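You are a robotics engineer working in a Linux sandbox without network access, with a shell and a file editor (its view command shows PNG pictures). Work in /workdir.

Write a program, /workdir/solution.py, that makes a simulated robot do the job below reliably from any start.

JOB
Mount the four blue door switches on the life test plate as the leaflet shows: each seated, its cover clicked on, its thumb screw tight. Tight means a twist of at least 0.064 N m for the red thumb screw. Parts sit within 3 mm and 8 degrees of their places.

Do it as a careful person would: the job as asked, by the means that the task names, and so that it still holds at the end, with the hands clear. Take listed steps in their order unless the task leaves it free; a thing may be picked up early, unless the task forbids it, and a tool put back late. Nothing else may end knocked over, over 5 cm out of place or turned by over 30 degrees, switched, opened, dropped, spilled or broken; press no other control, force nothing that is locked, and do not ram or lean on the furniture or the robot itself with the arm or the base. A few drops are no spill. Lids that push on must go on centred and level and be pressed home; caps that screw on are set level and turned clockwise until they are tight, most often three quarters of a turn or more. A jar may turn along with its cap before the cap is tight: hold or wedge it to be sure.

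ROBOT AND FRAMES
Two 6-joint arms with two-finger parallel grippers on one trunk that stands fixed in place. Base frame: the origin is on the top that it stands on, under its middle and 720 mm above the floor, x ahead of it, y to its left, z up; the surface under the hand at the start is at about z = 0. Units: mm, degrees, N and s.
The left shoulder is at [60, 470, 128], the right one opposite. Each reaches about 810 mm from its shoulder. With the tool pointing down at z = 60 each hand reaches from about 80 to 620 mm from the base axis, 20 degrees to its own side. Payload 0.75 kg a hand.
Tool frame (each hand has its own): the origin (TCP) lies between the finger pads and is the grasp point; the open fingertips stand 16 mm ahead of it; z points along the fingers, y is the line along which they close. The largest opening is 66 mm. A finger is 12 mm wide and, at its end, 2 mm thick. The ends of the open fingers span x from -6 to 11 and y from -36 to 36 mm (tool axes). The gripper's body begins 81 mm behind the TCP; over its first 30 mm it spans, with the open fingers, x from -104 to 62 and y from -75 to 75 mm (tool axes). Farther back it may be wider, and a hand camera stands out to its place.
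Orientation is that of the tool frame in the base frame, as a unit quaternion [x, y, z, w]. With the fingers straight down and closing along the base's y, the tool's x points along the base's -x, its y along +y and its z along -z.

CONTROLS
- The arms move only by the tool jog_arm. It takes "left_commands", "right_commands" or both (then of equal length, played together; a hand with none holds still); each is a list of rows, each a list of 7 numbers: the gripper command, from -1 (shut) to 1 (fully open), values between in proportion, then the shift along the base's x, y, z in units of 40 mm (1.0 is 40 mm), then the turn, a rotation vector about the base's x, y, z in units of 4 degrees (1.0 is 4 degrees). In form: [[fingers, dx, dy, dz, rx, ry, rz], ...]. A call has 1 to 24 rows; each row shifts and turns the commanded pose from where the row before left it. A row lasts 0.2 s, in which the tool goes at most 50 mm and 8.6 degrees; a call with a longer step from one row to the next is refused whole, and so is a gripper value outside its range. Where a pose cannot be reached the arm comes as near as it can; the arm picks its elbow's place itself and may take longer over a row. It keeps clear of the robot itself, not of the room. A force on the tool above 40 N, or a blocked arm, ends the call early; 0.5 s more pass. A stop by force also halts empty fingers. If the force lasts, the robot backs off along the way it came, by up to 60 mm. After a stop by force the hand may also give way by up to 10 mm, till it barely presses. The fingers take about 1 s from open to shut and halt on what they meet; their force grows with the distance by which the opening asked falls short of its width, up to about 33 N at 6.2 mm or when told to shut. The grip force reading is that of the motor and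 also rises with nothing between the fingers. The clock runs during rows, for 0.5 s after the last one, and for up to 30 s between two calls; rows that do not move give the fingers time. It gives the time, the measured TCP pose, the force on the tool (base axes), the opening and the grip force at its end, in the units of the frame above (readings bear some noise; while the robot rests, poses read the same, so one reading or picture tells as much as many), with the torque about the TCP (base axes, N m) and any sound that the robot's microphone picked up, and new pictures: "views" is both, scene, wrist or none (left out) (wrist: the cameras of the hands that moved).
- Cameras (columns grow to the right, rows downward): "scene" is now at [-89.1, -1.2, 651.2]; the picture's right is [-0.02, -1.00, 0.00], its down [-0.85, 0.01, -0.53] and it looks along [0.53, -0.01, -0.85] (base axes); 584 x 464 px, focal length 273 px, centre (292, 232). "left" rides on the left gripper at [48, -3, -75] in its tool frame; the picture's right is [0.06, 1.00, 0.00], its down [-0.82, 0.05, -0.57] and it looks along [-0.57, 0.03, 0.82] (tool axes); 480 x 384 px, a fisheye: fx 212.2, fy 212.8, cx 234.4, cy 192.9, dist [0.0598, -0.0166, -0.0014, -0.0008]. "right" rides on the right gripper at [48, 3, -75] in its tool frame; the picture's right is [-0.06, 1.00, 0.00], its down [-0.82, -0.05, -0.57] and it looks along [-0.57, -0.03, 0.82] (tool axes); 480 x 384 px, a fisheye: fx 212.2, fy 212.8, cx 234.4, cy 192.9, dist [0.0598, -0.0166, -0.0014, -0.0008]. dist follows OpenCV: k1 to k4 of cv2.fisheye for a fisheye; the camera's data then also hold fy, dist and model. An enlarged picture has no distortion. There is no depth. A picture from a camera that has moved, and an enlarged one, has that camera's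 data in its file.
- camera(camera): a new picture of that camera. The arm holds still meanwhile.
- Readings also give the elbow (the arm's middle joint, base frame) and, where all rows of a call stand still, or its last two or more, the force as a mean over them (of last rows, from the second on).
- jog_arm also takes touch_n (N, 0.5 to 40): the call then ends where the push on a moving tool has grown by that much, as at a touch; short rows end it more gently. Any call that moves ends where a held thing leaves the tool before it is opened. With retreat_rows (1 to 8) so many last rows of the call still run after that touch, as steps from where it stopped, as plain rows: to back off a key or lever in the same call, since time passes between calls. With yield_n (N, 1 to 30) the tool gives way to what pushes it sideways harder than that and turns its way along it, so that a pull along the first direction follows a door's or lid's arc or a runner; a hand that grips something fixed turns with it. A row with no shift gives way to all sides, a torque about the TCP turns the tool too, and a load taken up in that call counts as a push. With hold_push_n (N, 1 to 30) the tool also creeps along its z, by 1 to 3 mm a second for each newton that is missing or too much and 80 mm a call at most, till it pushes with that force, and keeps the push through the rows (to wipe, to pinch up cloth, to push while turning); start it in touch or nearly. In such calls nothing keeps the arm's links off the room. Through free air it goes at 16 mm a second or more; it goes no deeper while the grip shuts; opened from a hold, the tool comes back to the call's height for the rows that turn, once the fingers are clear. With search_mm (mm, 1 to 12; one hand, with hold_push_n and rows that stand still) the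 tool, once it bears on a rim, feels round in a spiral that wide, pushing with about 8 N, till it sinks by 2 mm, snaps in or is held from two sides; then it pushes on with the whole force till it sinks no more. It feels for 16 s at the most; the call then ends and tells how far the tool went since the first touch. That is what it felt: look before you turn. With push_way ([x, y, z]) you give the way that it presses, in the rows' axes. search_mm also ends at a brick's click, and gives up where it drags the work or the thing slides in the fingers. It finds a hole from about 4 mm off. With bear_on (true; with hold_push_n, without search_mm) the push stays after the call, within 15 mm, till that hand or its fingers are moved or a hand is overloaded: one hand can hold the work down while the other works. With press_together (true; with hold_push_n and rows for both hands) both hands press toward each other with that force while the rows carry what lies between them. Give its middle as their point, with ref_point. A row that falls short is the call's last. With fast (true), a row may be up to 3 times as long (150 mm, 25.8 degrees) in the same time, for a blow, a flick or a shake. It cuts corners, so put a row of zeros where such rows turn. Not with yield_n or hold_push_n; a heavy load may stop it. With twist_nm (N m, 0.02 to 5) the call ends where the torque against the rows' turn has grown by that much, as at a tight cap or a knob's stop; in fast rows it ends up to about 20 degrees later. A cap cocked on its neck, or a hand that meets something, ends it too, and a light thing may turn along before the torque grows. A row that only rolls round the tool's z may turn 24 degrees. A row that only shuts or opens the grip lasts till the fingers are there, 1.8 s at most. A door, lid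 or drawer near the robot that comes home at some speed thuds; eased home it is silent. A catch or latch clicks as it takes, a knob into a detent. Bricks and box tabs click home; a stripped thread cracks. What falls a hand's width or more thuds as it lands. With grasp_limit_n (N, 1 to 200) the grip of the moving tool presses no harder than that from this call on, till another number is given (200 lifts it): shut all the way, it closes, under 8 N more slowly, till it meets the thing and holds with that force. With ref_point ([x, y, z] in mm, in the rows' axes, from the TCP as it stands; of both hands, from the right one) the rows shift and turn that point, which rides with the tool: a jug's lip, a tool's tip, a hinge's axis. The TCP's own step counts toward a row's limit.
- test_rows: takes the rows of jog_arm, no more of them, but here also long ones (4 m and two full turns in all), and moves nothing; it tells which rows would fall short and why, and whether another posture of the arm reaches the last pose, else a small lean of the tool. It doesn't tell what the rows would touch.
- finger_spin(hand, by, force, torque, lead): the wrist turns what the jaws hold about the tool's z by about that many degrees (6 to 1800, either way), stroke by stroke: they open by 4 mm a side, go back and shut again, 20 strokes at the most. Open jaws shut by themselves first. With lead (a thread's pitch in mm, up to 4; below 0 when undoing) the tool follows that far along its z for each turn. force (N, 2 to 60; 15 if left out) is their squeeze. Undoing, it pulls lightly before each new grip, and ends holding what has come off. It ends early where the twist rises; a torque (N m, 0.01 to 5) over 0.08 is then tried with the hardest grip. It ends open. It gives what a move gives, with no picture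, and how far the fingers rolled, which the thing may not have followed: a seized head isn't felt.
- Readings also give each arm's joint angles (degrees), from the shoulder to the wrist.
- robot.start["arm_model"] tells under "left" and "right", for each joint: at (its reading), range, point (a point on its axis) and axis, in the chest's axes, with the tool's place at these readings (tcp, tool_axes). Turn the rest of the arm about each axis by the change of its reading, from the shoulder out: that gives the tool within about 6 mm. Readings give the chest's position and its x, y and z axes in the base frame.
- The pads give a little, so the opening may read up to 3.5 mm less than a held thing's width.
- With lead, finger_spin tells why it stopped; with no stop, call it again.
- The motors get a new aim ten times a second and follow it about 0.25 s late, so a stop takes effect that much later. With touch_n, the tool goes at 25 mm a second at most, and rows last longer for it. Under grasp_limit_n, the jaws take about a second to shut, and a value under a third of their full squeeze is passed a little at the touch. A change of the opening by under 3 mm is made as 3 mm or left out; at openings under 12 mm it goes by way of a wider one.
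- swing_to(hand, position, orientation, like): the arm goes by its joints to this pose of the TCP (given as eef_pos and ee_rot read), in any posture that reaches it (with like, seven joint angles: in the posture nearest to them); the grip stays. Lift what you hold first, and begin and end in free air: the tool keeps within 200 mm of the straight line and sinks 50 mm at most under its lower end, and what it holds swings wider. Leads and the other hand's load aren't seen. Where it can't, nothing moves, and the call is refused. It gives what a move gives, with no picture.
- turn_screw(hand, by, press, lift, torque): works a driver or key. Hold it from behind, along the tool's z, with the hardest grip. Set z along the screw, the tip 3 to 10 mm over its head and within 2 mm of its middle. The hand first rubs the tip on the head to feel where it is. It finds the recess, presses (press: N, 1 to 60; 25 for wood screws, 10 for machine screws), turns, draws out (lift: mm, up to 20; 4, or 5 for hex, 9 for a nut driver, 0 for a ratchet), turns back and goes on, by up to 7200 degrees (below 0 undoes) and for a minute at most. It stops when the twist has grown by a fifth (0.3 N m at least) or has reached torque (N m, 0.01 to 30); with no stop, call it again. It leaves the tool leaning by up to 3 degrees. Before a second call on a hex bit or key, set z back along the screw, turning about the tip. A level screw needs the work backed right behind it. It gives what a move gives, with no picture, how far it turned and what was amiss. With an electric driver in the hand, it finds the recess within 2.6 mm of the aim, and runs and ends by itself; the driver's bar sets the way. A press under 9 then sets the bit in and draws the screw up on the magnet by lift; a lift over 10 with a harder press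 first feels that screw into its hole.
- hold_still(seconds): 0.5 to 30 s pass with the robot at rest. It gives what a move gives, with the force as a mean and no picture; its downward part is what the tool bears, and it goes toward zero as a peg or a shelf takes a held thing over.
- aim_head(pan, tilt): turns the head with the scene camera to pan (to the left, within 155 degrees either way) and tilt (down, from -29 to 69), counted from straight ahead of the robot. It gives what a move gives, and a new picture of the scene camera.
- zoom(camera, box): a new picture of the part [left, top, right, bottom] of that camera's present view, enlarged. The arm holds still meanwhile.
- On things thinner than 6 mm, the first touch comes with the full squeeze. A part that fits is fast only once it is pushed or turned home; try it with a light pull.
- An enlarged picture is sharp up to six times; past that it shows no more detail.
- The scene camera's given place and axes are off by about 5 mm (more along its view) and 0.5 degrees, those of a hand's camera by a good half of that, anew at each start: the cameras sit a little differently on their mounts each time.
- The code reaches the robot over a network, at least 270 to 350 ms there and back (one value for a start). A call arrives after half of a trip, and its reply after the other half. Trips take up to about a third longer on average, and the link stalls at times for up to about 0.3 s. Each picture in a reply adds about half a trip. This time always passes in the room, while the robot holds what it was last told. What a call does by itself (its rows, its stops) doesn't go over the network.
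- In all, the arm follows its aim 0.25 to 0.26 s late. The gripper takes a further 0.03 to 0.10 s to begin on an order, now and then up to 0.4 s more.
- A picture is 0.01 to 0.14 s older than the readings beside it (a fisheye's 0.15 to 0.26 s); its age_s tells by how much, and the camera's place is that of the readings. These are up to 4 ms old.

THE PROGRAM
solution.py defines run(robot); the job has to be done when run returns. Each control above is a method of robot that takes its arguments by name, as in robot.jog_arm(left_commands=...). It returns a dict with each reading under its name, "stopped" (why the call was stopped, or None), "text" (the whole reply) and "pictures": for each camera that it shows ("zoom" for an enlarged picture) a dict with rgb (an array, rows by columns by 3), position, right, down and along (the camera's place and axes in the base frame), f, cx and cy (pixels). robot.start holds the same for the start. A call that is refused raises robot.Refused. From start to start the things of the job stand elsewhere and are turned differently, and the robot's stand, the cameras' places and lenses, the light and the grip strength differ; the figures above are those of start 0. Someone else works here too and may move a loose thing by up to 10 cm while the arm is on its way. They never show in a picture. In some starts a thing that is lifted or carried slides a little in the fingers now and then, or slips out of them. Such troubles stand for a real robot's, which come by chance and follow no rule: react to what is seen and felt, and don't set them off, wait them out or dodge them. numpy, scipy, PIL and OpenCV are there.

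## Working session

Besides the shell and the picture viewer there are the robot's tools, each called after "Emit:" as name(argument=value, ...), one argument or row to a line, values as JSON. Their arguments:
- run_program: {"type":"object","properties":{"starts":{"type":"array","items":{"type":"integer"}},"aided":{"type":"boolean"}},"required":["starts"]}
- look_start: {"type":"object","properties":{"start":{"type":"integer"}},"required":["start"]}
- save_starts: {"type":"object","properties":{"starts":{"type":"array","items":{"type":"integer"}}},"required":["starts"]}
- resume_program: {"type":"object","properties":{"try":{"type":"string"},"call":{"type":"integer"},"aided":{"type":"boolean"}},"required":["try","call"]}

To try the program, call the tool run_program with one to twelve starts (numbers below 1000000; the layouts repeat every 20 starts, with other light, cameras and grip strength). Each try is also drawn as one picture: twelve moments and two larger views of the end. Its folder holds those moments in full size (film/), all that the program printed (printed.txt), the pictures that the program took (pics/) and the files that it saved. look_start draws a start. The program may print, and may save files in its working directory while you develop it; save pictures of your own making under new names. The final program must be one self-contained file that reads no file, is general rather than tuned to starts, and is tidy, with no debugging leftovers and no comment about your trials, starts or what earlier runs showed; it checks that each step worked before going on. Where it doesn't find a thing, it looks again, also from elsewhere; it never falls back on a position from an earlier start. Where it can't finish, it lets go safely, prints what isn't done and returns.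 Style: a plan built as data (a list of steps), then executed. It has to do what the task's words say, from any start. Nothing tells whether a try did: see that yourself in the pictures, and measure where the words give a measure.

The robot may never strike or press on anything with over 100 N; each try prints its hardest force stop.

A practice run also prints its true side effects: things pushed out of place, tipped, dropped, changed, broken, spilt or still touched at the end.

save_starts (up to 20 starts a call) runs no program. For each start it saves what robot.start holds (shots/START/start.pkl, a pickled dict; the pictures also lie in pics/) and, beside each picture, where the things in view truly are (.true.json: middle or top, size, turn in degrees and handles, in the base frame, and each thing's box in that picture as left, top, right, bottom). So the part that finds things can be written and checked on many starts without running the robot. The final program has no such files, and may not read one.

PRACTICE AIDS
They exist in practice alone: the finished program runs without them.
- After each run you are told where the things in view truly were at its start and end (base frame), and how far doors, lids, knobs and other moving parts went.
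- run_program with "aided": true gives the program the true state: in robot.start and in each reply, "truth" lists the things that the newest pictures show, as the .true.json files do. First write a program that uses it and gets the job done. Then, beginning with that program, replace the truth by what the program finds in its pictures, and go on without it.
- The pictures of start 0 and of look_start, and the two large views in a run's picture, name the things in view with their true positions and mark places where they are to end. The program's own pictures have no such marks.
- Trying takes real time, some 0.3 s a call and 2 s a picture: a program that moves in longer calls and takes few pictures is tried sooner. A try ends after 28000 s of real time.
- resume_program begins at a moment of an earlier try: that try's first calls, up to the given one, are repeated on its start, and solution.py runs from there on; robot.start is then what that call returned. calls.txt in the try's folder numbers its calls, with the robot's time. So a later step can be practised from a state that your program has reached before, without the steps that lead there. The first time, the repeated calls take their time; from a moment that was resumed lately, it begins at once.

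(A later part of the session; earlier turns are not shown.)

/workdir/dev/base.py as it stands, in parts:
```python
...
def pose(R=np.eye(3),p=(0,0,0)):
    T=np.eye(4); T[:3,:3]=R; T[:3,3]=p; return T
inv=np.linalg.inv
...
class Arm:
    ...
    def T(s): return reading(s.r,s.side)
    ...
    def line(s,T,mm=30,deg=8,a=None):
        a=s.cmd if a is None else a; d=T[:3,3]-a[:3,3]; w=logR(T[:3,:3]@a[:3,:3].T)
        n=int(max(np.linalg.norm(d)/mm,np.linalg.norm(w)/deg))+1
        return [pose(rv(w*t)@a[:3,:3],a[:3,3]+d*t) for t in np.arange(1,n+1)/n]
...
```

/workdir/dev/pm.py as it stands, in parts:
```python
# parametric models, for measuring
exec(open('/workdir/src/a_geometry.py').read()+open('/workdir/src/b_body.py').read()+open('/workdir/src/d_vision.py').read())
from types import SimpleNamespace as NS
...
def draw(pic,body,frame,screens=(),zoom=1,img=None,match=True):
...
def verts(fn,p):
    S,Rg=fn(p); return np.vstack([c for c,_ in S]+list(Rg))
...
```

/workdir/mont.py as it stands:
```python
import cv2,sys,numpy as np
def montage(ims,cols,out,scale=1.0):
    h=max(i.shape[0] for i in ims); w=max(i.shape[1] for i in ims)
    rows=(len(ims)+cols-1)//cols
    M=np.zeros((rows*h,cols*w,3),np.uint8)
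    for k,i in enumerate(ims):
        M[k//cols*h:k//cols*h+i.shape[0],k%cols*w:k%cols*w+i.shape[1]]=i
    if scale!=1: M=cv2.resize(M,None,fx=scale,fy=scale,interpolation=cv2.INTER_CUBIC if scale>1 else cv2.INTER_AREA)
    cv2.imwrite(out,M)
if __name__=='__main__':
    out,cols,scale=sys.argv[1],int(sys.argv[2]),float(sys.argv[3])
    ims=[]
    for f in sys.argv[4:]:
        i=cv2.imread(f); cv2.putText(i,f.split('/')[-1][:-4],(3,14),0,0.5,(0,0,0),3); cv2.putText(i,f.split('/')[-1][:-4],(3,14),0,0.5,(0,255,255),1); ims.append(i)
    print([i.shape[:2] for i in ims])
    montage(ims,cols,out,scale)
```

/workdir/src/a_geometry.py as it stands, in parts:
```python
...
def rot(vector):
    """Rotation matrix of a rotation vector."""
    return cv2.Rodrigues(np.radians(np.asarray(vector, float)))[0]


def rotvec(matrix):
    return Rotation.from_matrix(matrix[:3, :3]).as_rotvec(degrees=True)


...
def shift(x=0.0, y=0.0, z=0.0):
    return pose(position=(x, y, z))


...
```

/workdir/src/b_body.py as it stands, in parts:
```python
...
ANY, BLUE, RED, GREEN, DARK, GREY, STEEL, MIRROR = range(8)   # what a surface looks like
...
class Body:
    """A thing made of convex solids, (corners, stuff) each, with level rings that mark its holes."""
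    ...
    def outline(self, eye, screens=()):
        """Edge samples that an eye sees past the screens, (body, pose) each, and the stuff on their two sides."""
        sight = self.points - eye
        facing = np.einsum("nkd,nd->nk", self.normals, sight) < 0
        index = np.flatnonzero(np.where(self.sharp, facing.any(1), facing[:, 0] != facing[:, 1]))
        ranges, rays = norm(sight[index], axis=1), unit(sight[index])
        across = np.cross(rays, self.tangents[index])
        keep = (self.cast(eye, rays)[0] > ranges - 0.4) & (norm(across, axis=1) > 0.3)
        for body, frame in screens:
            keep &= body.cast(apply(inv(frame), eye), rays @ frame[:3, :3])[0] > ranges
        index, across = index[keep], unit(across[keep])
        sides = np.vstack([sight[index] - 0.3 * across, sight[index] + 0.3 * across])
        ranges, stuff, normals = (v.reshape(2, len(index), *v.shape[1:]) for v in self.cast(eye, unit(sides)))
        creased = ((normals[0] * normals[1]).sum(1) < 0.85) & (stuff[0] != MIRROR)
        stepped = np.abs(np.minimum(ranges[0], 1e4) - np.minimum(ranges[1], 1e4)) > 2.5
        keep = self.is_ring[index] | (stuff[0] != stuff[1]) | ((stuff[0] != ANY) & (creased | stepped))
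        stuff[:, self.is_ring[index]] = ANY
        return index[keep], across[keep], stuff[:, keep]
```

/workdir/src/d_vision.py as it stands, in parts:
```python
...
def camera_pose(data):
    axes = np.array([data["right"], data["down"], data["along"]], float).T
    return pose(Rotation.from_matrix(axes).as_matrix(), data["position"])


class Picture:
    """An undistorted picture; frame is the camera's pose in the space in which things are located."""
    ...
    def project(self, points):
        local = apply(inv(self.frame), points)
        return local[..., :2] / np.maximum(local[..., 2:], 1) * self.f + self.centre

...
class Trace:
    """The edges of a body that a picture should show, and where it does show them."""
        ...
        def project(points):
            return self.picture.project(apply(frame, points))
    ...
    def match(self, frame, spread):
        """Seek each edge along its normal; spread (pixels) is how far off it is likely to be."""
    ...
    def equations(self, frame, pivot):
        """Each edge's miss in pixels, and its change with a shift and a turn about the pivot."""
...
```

```bash
cd /workdir; cat runs/011_start0/out.txt | sed 's/hand would fall short//; s/the arm would meet the robot.s//'; python3 mont.py pics/a.png 2 1.2 runs/011_start0/pics/*zoom.png
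```

```text
left 0 110 fine left : row 12, 13, 14, 15, 16, 17, 18, 19, 20, 21, 22, 23 (row 12:  body; short by 6.0 mm and 1.0 degrees; no clear posture reaches the last pose from here; it does with the tool turned by [-2.0, 15.0, 0.0] degrees about the base axes)
left 0 110 coarse left : row 6, 7, 8, 9, 10, 11, 12, 13, 14, 15, 16, 17, 18, 19, 20, 21, 22, 23, 24 (row 6:  body; short by 19.0 mm and 3.0 degrees; no clear posture reaches the last pose from here)
left 25 100 fine left : row 11, 12, 13, 14, 15, 16, 17, 18, 19, 20, 21, 22, 23 (row 11:  body; short by 4.0 mm and 0.0 degrees; no clear posture reaches the last pose from here; it does with the tool turned by [-2.0, 15.0, 0.0] degrees about the base axes)
left 25 100 coarse left : row 6, 7, 8, 9, 10, 11, 12, 13, 14, 15, 16, 17, 18, 19, 20, 21, 22, 23, 24 (row 6:  body; short by 22.0 mm and 3.0 degrees; no clear posture reaches the last pose from here)
left -20 110 fine left : row 12, 13, 14, 15, 16, 17, 18, 19, 20, 21, 22, 23 (row 12:  body; short by 4.0 mm and 1.0 degrees; no clear posture reaches the last pose from here; it does with the tool turned by [-2.0, 15.0, 0.0] degrees about the base axes)
left -20 110 coarse left : row 6, 7, 8, 9, 10, 11, 12, 13, 14, 15, 16, 17, 18, 19, 20, 21, 22, 23, 24 (row 6:  body; short by 14.0 mm and 3.0 degrees; no clear posture reaches the last pose from here)
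left 20 70 fine left : row 11, 12, 13, 14, 15, 16, 17, 18, 19, 20, 21, 22, 23 (row 11:  body; short by 4.0 mm and 0.0 degrees; no clear posture reaches the last pose from here; it does with the tool turned by [-3.0, 30.0, 0.0] degrees about the base axes)
left 20 70 coarse left : row 6, 7, 8, 9, 10, 11, 12, 13, 14, 15, 16, 17, 18, 19, 20, 21, 22, 23, 24 (row 6:  body; short by 24.0 mm and 3.0 degrees; no clear posture reaches the last pose from here)
left 70 every row is in reach
left 75 every row is in reach
left 80 left : row 1 (row 1:  body; short by 21.0 mm and 3.0 degrees; no clear posture reaches the last pose from here; it does with the tool turned by [-3.0, 15.0, 0.0] degrees about the base axes)
left 85 left : row 1 (row 1:  body; short by 52.0 mm and 9.0 degrees; no clear posture reaches the last pose from here; it does with the tool turned by [-1.0, 15.0, 0.0] degrees about the base axes)
left 90 left : row 1 (row 1:  body; short by 82.0 mm and 14.0 degrees; no clear posture reaches the last pose from here; it does with the tool turned by [0.0, 30.0, 0.0] degrees about the base axes)
left 95 left : row 1 (row 1:  body; short by 108.0 mm and 19.0 degrees; no clear posture reaches the last pose from here)
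left 100 left : row 1 (row 1:  body; short by 135.0 mm and 24.0 degrees; no clear posture reaches the last pose from here)
left 105 left : row 1 (row 1:  body; short by 160.0 mm and 29.0 degrees; no clear posture reaches the last pose from here)
left 110 left : row 1 (row 1:  body; short by 183.0 mm and 34.0 degrees; no clear posture reaches the last pose from here)
left 115 left : row 1 (row 1:  body; short by 206.0 mm and 38.0 degrees; no clear posture reaches the last pose from here)
left 120 left : row 1 (row 1:  body; short by 228.0 mm and 43.0 degrees; no clear posture reaches the last pose from here)
left 125 left : row 1 (row 1:  body; short by 249.0 mm and 48.0 degrees; no clear posture reaches the last pose from here)
left 130 left : row 1 (row 1:  body; short by 268.0 mm and 52.0 degrees; no clear posture reaches the last pose from here)
left 135 left : row 1 (row 1:  body; short by 287.0 mm and 56.0 degrees; no clear posture reaches the last pose from here)
left 140 left : row 1 (row 1:  body; short by 304.0 mm and 60.0 degrees; no clear posture reaches the last pose from here)
left 145 left : row 1 (row 1:  body; short by 321.0 mm and 64.0 degrees; no clear posture reaches the last pose from here)
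right 0 110 fine right : row 12, 13, 14, 15, 16, 17, 18, 19, 20, 21, 22, 23 (row 12:  body; short by 6.0 mm and 1.0 degrees; no clear posture reaches the last pose from here; it does with the tool turned by [2.0, 15.0, 0.0] degrees about the base axes)
right 0 110 coarse right : row 6, 7, 8, 9, 10, 11, 12, 13, 14, 15, 16, 17, 18, 19, 20, 21, 22, 23, 24 (row 6:  body; short by 18.0 mm and 3.0 degrees; no clear posture reaches the last pose from here)
right 25 100 fine right : row 11, 12, 13, 14, 15, 16, 17, 18, 19, 20, 21, 22, 23 (row 11:  body; short by 4.0 mm and 0.0 degrees; no clear posture reaches the last pose from here; it does with the tool turned by [2.0, 15.0, 0.0] degrees about the base axes)
right 25 100 coarse right : row 6, 7, 8, 9, 10, 11, 12, 13, 14, 15, 16, 17, 18, 19, 20, 21, 22, 23, 24 (row 6:  body; short by 23.0 mm and 3.0 degrees; no clear posture reaches the last pose from here)
right -20 110 fine right : row 12, 13, 14, 15, 16, 17, 18, 19, 20, 21, 22, 23 (row 12:  body; short by 4.0 mm and 1.0 degrees; no clear posture reaches the last pose from here; it does with the tool turned by [-9.0, 12.0, 0.0] degrees about the base axes)
right -20 110 coarse right : row 6, 7, 8, 9, 10, 11, 12, 13, 14, 15, 16, 17, 18, 19, 20, 21, 22, 23, 24 (row 6:  body; short by 13.0 mm and 3.0 degrees; no clear posture reaches the last pose from here)
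right 20 70 fine right : row 11, 12, 13, 14, 15, 16, 17, 18, 19, 20, 21, 22, 23 (row 11:  body; short by 4.0 mm and 0.0 degrees; no clear posture reaches the last pose from here; it does with the tool turned by [3.0, 30.0, 1.0] degrees about the base axes)
right 20 70 coarse right : row 6, 7, 8, 9, 10, 11, 12, 13, 14, 15, 16, 17, 18, 19, 20, 21, 22, 23, 24 (row 6:  body; short by 24.0 mm and 3.0 degrees; no clear posture reaches the last pose from here)
right 70 every row is in reach
right 75 every row is in reach
right 80 right : row 1 (row 1:  body; short by 20.0 mm and 3.0 degrees; no clear posture reaches the last pose from here; it does with the tool turned by [-9.0, 12.0, 0.0] degrees about the base axes)
right 85 right : row 1 (row 1:  body; short by 52.0 mm and 9.0 degrees; no clear posture reaches the last pose from here; it does with the tool turned by [1.0, 15.0, 0.0] degrees about the base axes)
right 90 right : row 1 (row 1:  body; short by 81.0 mm and 14.0 degrees; no clear posture reaches the last pose from here; it does with the tool turned by [0.0, 30.0, 1.0] degrees about the base axes)
right 95 right : row 1 (row 1:  body; short by 108.0 mm and 19.0 degrees; no clear posture reaches the last pose from here)
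right 100 right : row 1 (row 1:  body; short by 135.0 mm and 24.0 degrees; no clear posture reaches the last pose from here)
right 105 right : row 1 (row 1:  body; short by 159.0 mm and 29.0 degrees; no clear posture reaches the last pose from here)
right 110 right : row 1 (row 1:  body; short by 184.0 mm and 34.0 degrees; no clear posture reaches the last pose from here)
right 115 right : row 1 (row 1:  body; short by 206.0 mm and 38.0 degrees; no clear posture reaches the last pose from here)
right 120 right : row 1 (row 1:  body; short by 228.0 mm and 43.0 degrees; no clear posture reaches the last pose from here)
right 125 right : row 1 (row 1:  body; short by 249.0 mm and 48.0 degrees; no clear posture reaches the last pose from here)
right 130 right : row 1 (row 1:  body; short by 268.0 mm and 52.0 degrees; no clear posture reaches the last pose from here)
right 135 right : row 1 (row 1:  body; short by 287.0 mm and 56.0 degrees; no clear posture reaches the last pose from here)
right 140 right : row 1 (row 1:  body; short by 304.0 mm and 60.0 degrees; no clear posture reaches the last pose from here)
right 145 right : row 1 (row 1:  body; short by 321.0 mm and 64.0 degrees; no clear posture reaches the last pose from here)
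[ 54.92194727  33.00174106  40.25255979  39.7950459  125.01313074
  73.1036784 ]
[ 54.92194727  33.00174106  40.25255979  39.7950459  125.01313074
 163.1036784 ]
[  54.92194727   33.00174106   40.25255979   39.7950459   125.01313074
 -106.8963216 ]
[ 54.92194727  33.00174106  40.25255979  39.7950459  125.01313074
 -16.8963216 ][ WARN:0@0.033] global loadsave.cpp:275 findDecoder imread_('runs/011_start0/pics/*zoom.png'): can't open/read file: check file path/integrity
Traceback (most recent call last):
  File "/workdir/mont.py", line 15, in <module>
    print([i.shape[:2] for i in ims])
           ^^^^^^^
AttributeError: 'NoneType' object has no attribute 'shape'
```

View /workdir/pics/a.png

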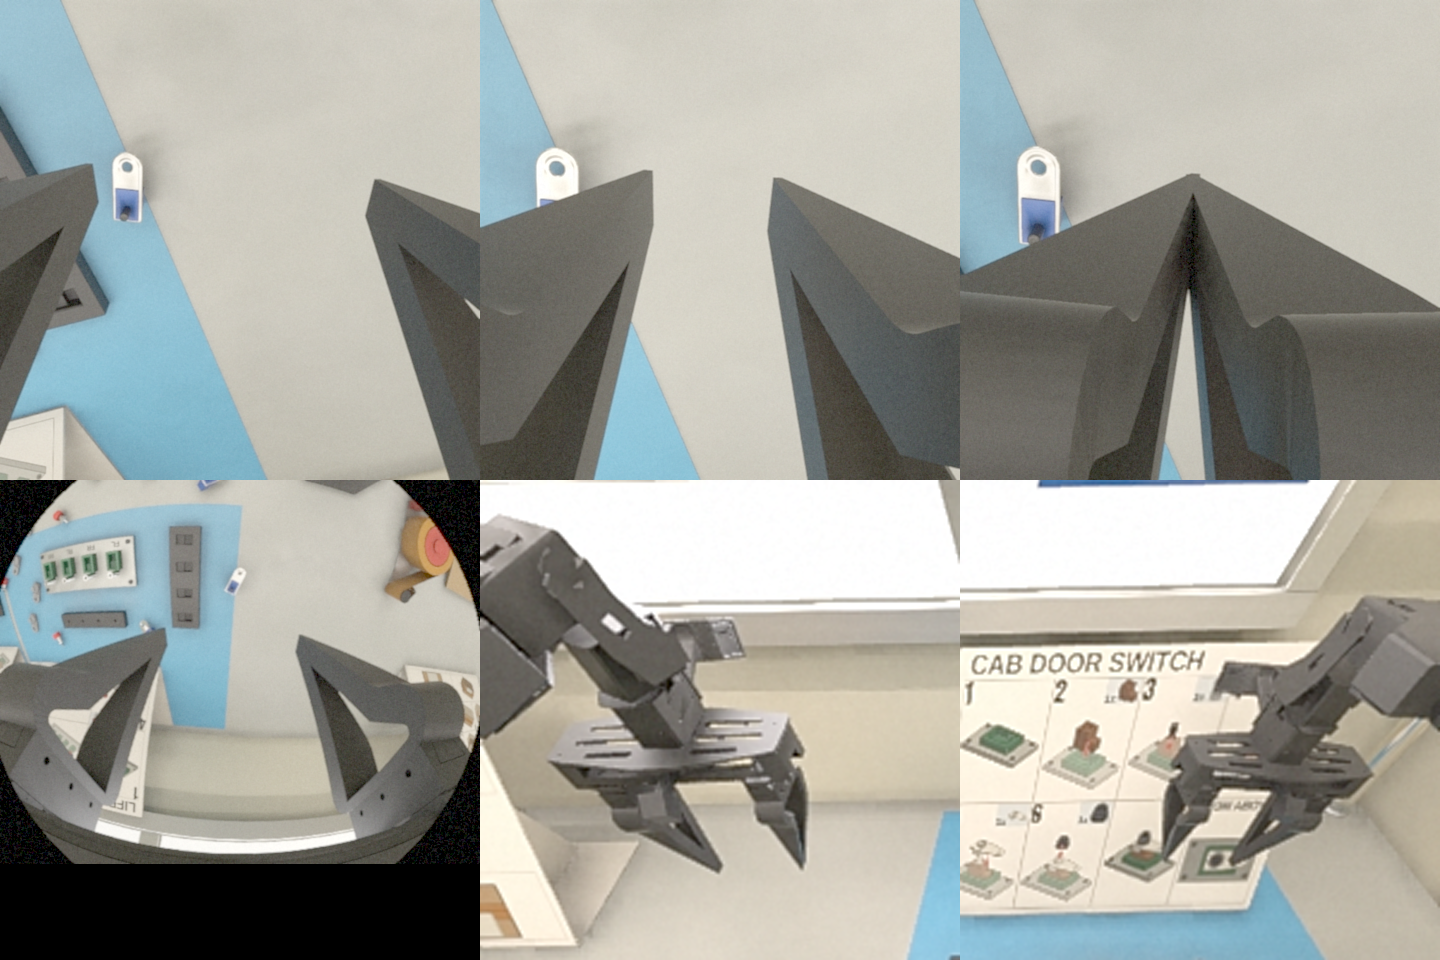

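```bash
cd /workdir; python3 - <<'E'
import json,numpy as np,cv2,glob
img=np.full((900,1100,3),255,np.uint8)
P=lambda x,y:(int(600-y*1.1),int(780-x*1.1))
for s in range(20):
    th=json.load(open(f'shots/{s}/pics/000_scene.true.json'))['things']
    parts=[t for t in th if t['name'].split()[0] in('blue','grey','red')]
    ref=[t for t in th if t['name']=='black rubber boot' or t['name']=='screw holder' or t['name']=='switch carrier' or t['name']=='leaflet']
    off={'black rubber boot':(388,-570),'screw holder':(418,50),'switch carrier':(343,250),'leaflet':(587,-470)}
    d=np.array(ref[0]['centre'][:2])-off[ref[0]['name']] if ref else None
    out=[]
    for t in parts:
        x,y,z=t['centre']; best=None
        for sg in (1,-1):
            dx,dy=x-60,470-sg*y; a=np.radians(75.5)
            over=dy*np.cos(a)-dx*np.sin(a); r=np.hypot(dx,dy)
            c=max(over,0)+max(r-575,0)+max(175-r,0)
            if best is None or c<best[0]: best=(c,over,r,sg)
        if best[0]>0: out.append(f"{t['name'].split()[0]}({x:.0f},{y:.0f} yaw{t['yaw']:.0f} t{t['tilt']}) over {best[1]:.0f} r {best[2]:.0f}")
        col={'blue':(255,0,0),'grey':(90,90,90),'red':(0,0,255)}[t['name'].split()[0]]
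        cv2.circle(img,P(x,y),4,col,-1)
    print(s,len(parts),'shift',d,'; '.join(out))
for sg in (1,-1):
    cv2.line(img,P(60,470*sg),P(60+600*np.cos(np.radians(75.5)),sg*(470-600*np.sin(np.radians(75.5)))),(0,150,0),1)
    cv2.circle(img,P(60,470*sg),int(580*1.1),(0,150,0),1); cv2.circle(img,P(60,470*sg),int(100*1.1),(0,0,0),1)
cv2.circle(img,P(0,0),25,(0,0,0),2)
cv2.imwrite('pics/a.png',img)
E
```

```text
0 12 shift [0. 0.] red(141,76 yaw-107 t90) over 20 r 402
1 12 shift None 
2 12 shift None grey(146,-42 yaw-11 t0) over 24 r 437; grey(157,85 yaw8 t0) over 2 r 397
3 12 shift [0. 0.] 
4 12 shift [-94. 609.] blue(101,179 yaw-166 t0) over 33 r 294; grey(76,-24 yaw-100 t0) over 96 r 446; red(7,214 yaw-100 t90) over 115 r 261; grey(131,-155 yaw-131 t0) over 10 r 323
5 12 shift [-100.    0.] blue(44,110 yaw-106 t0) over 106 r 360; grey(82,-6 yaw-97 t0) over 95 r 465; red(98,-149 yaw-10 t90) over 44 r 323; red(147,-30 yaw-120 t90) over 26 r 449
6 12 shift None blue(119,135 yaw-22 t29) over 27 r 340; grey(130,-30 yaw169 t0) over 42 r 446
7 12 shift None blue(110,106 yaw76 t0) over 43 r 367
8 12 shift [0. 0.] grey(155,65 yaw56 t0) over 9 r 416; red(166,1 yaw-139 t90) over 15 r 481
9 12 shift None blue(79,122 yaw-32 t29) over 69 r 349
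10 12 shift [ 0. 50.] blue(147,73 yaw146 t29) over 15 r 406
11 12 shift [0. 0.] grey(51,-77 yaw-33 t0) over 107 r 393; red(119,111 yaw53 t90) over 33 r 364
12 12 shift [0. 0.] blue(157,344 yaw-43 t0) over -62 r 159; grey(167,27 yaw135 t0) over 7 r 456
13 12 shift [-50.   0.] blue(134,46 yaw-39 t0) over 35 r 430; grey(94,-180 yaw0 t0) over 40 r 292; red(137,120 yaw-6 t90) over 13 r 358; red(103,162 yaw-5 t90) over 35 r 311
14 12 shift [0. 0.] blue(83,278 yaw-159 t29) over 26 r 193; red(139,-11 yaw143 t90) over 38 r 466
15 12 shift [0. 0.] grey(149,96 yaw-81 t0) over 7 r 384; grey(106,-53 yaw-45 t0) over 60 r 420
16 12 shift [-50.  50.] grey(130,159 yaw-174 t0) over 10 r 319; red(87,315 yaw-113 t90) over 13 r 157; grey(135,68 yaw-21 t0) over 28 r 409; grey(106,-4 yaw150 t0) over 72 r 468
17 12 shift [0. 0.] 
18 12 shift [ 0. 50.] blue(113,239 yaw142 t29) over 7 r 237; grey(145,-116 yaw-128 t0) over 6 r 364
19 12 shift [0. 0.] red(124,38 yaw-100 t90) over 46 r 437
```

View /workdir/pics/a.png

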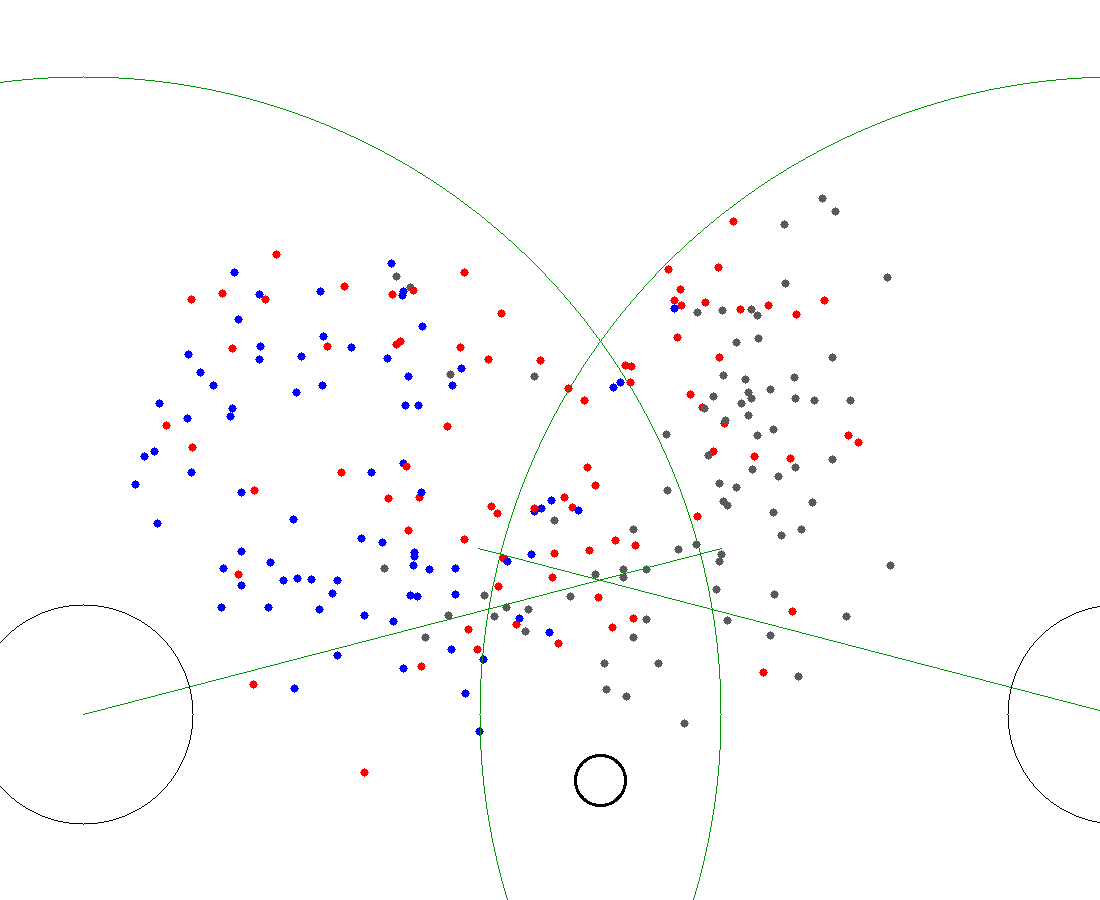

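```bash
cd /workdir; cat > dev/fit4.py <<'E'
import sys,pickle; sys.path.insert(0,'/workdir/dev'); sys.path.insert(0,'/workdir')
from pm import *
from mont import montage
from scipy.optimize import least_squares
np.set_printoptions(precision=2,suppress=True,linewidth=200)
pics=[]
for run in ('008_start0','009_start5','009_start12'):
    for e in pickle.load(open(f'/workdir/runs/{run}/log.pkl','rb')):
        if 'pic' in e and e['pic']['name']=='fingers': pics.append((run,e['pic']))
ims=[]
for run,d in pics:
    M=inv(d['T'])@camera_pose(d); P=Picture(d,M); o=d['opening']
    print(run,d['side'],o,M[:3,3],M[:3,2],d['f'])
    im=(255*(np.clip(P.rgb,0,255)/255.)**0.6).astype(np.uint8)[...,::-1].copy()
    for s in (1,-1):
        pts=P.project(np.array([[6,s*o/2,-30],[6,s*o/2,16],[-6,s*o/2,16],[-6,s*o/2,-30]]))
        cv2.polylines(im,[(pts*16).astype(np.int32)],False,(0,0,255),1,cv2.LINE_AA,4)
    ims.append(im)
montage(ims[:12],4,'/workdir/pics/a.png',0.75)
E
OMP_NUM_THREADS=1 python3 dev/fit4.py
```

```text
008_start0 left 66.0 [ 48.72  -2.3  -75.46] [-0.57  0.03  0.82] 430.4
008_start0 left 19.8 [ 48.07  -2.46 -75.71] [-0.57  0.03  0.82] 618.7
008_start0 left 0.0 [ 47.68  -2.67 -75.84] [-0.57  0.03  0.82] 618.7
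009_start5 left 65.9 [ 47.19  -2.82 -75.97] [-0.57  0.03  0.82] 430.4
009_start5 left 39.9 [ 46.67  -3.11 -75.67] [-0.57  0.03  0.82] 539.5
009_start5 left 19.9 [ 46.56  -2.92 -76.14] [-0.57  0.03  0.82] 666.2
009_start5 right 65.9 [ 47.49   3.19 -74.54] [-0.57 -0.03  0.82] 430.4
009_start5 right 39.9 [ 47.71   3.31 -74.39] [-0.57 -0.03  0.82] 539.5
009_start5 right 19.9 [ 47.72   3.21 -74.43] [-0.57 -0.03  0.82] 666.2
009_start12 left 65.9 [ 47.31  -3.   -75.73] [-0.57  0.03  0.82] 430.4
009_start12 left 40.0 [ 47.19  -2.87 -75.73] [-0.57  0.03  0.82] 539.5
009_start12 left 19.8 [ 47.2   -2.88 -75.76] [-0.57  0.03  0.82] 666.2
009_start12 right 65.9 [ 47.5    3.36 -75.17] [-0.57 -0.03  0.82] 430.4
009_start12 right 40.0 [ 47.38   3.16 -74.84] [-0.57 -0.04  0.82] 539.5
009_start12 right 19.8 [ 47.69   2.92 -74.68] [-0.58 -0.03  0.82] 666.2
```

View /workdir/pics/a.png

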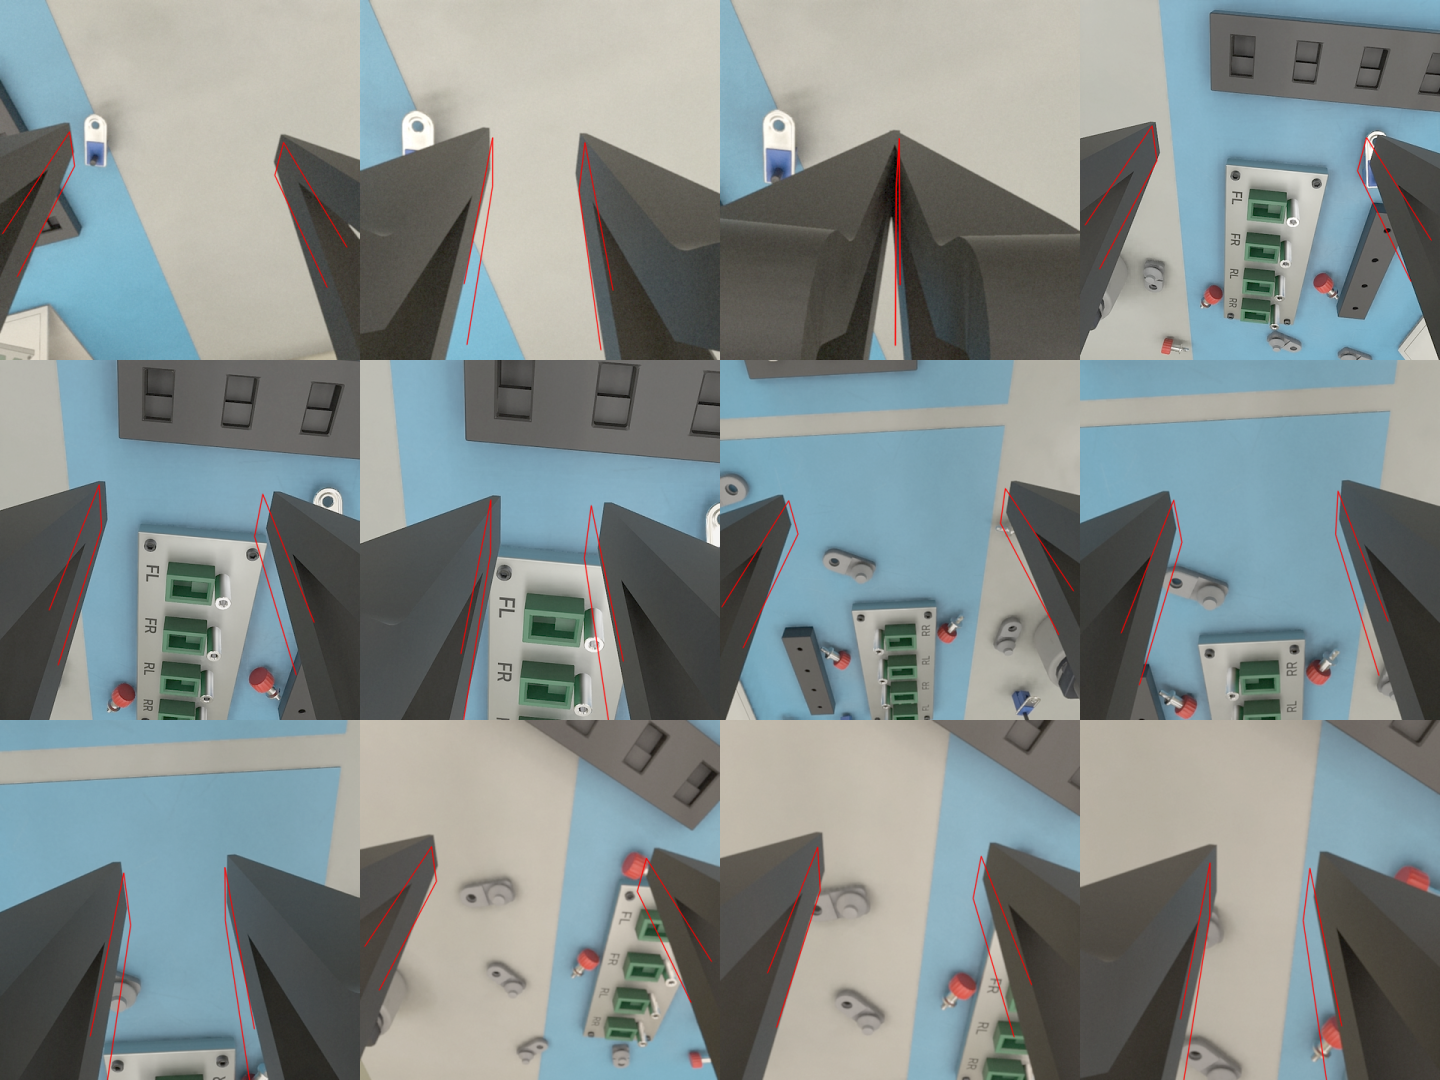

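```bash
cd /workdir; python3 - <<'E'
import re
s=open('src/b_body.py').read()
s=s.replace("& (stuff[0] != MIRROR)","& (stuff[0] != MIRROR) & (stuff[0] != DARK)")
open('src/b_body.py','w').write(s)
E
cat > dev/fit4.py <<'E'
import sys,pickle; sys.path.insert(0,'/workdir/dev'); sys.path.insert(0,'/workdir')
from pm import *
from mont import montage
import base as B
np.set_printoptions(precision=2,suppress=True,linewidth=200)
def fg(p,o):
    p=NS(**p); S=[]
    for s in (1,-1):
        V=np.array([[-6,p.y0,16],[p.xt,p.y0,16],[-6,p.y0+p.t0,16],[p.xt,p.y0+p.t0,16],[p.xa,p.y1,-24],[p.xb,p.y1,-24],[p.xa,p.t1,-24],[p.xb,p.t1,-24]],float)
        V[:,1]=s*(V[:,1]+o/2); S.append((V,DARK))
    return S,[]
FG=dict(xt=6,y0=0,t0=1.5,xa=-10,xb=16,y1=2,t1=18)
groups={}
for run in sys.argv[1:]:
    st=None
    for e in pickle.load(open(f'/workdir/runs/{run}/log.pkl','rb')):
        if 'pic' in e and e['pic']['name']=='fingers':
            d=e['pic']; side=d['side']
            if d['opening']<5: continue
            R=np.array([[0.06,1,0],[-.82,.05,-.57],[-.57,.03,.82]]).T if side=='left' else np.array([[-.06,1,0],[-.82,-.05,-.57],[-.57,-.03,.82]]).T
            M=pose(Rotation.from_matrix(R).as_matrix(),[48,-3 if side=='left' else 3,-75])
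            groups.setdefault((run,side),[]).append((Picture(d,M),d['opening']))
p=dict(FG); keys=list(p); K=len(keys); F={g:np.eye(4) for g in groups}
for sp in (3,3,2,2,1.5,1,1,.7,.5,.4,.3,.3):
    H=np.eye(K)/5**2; gr=np.zeros(K); keep={}
    for g,views in groups.items():
        A=np.diag([.05,.05,.05,30,30,30.]); Bm=np.zeros((6,K)); a=-A@np.r_[F[g][:3,3],rotvec(F[g])]
        for P,o in views:
            fn=lambda p:fg(p,o); b=Body(*fn(p),spacing=1); dV=[(verts(fn,{**p,k:p[k]+.01})-b.corners)/.01 for k in keys]
            dP=np.stack([d[b.i]*(1-b.share[:,None])+d[b.j]*b.share[:,None] for d in dV],2)
            t=Trace(P,b,F[g]); px=max(sp*t.scale,1.2); t.match(F[g],px); m,J=t.equations(F[g],np.zeros(3)); Jp=np.einsum('nd,ndk->nk',J[:,:3],dP[t.index])
            w=t.trust/(1+(m/px)**2)**2/(3*px**2)*(t.points[:,2]>-20)
            A+=J.T@(J*w[:,None]); Bm+=J.T@(Jp*w[:,None]); a+=J.T@(m*w); H+=Jp.T@(Jp*w[:,None]); gr+=Jp.T@(m*w)
        H-=Bm.T@np.linalg.solve(A,Bm); gr-=Bm.T@np.linalg.solve(A,a); keep[g]=(A,Bm,a)
    d=np.linalg.solve(H,gr)
    for k,x in zip(keys,d): p[k]=float(p[k]+x)
    for g,(A,Bm,a) in keep.items():
        s=np.linalg.solve(A,a-Bm@d); F[g]=shift(*s[:3])@pose(rot(s[3:]))@F[g]
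print(' '.join(f'{k}={p[k]:.2f}({s:.2f})' for k,s in zip(keys,np.sqrt(np.diag(inv(H))))))
ims=[]
for g,views in groups.items():
    print(g,F[g][:3,3],rotvec(F[g]))
    for P,o in views: ims.append(draw(P,Body(*fg(p,o)),F[g]))
print('mean',np.mean([f[:3,3] for f in F.values()],0))
montage(ims[:6],3,'/workdir/pics/a.png',1)
E
OMP_NUM_THREADS=1 python3 dev/fit4.py 008_start0 009_start5 009_start12
```

```text
xt=4.07(0.16) y0=-0.01(0.06) t0=1.63(0.28) xa=-20.45(0.47) xb=11.38(0.45) y1=3.94(0.13) t1=20.53(1.08)
('008_start0', 'left') [ 3.32 -1.4   3.44] [ 0.07  0.   -0.11]
('009_start5', 'left') [ 5.65  1.95 -1.27] [ 0.09 -0.04  0.02]
('009_start5', 'right') [ 6.57  0.1  -3.49] [ 0.06  0.04 -0.09]
('009_start12', 'left') [7.05 1.1  0.43] [0.14 0.04 0.03]
('009_start12', 'right') [ 3.67 -2.02  1.2 ] [-0.07 -0.03  0.02]
mean [ 5.25 -0.05  0.06]
```

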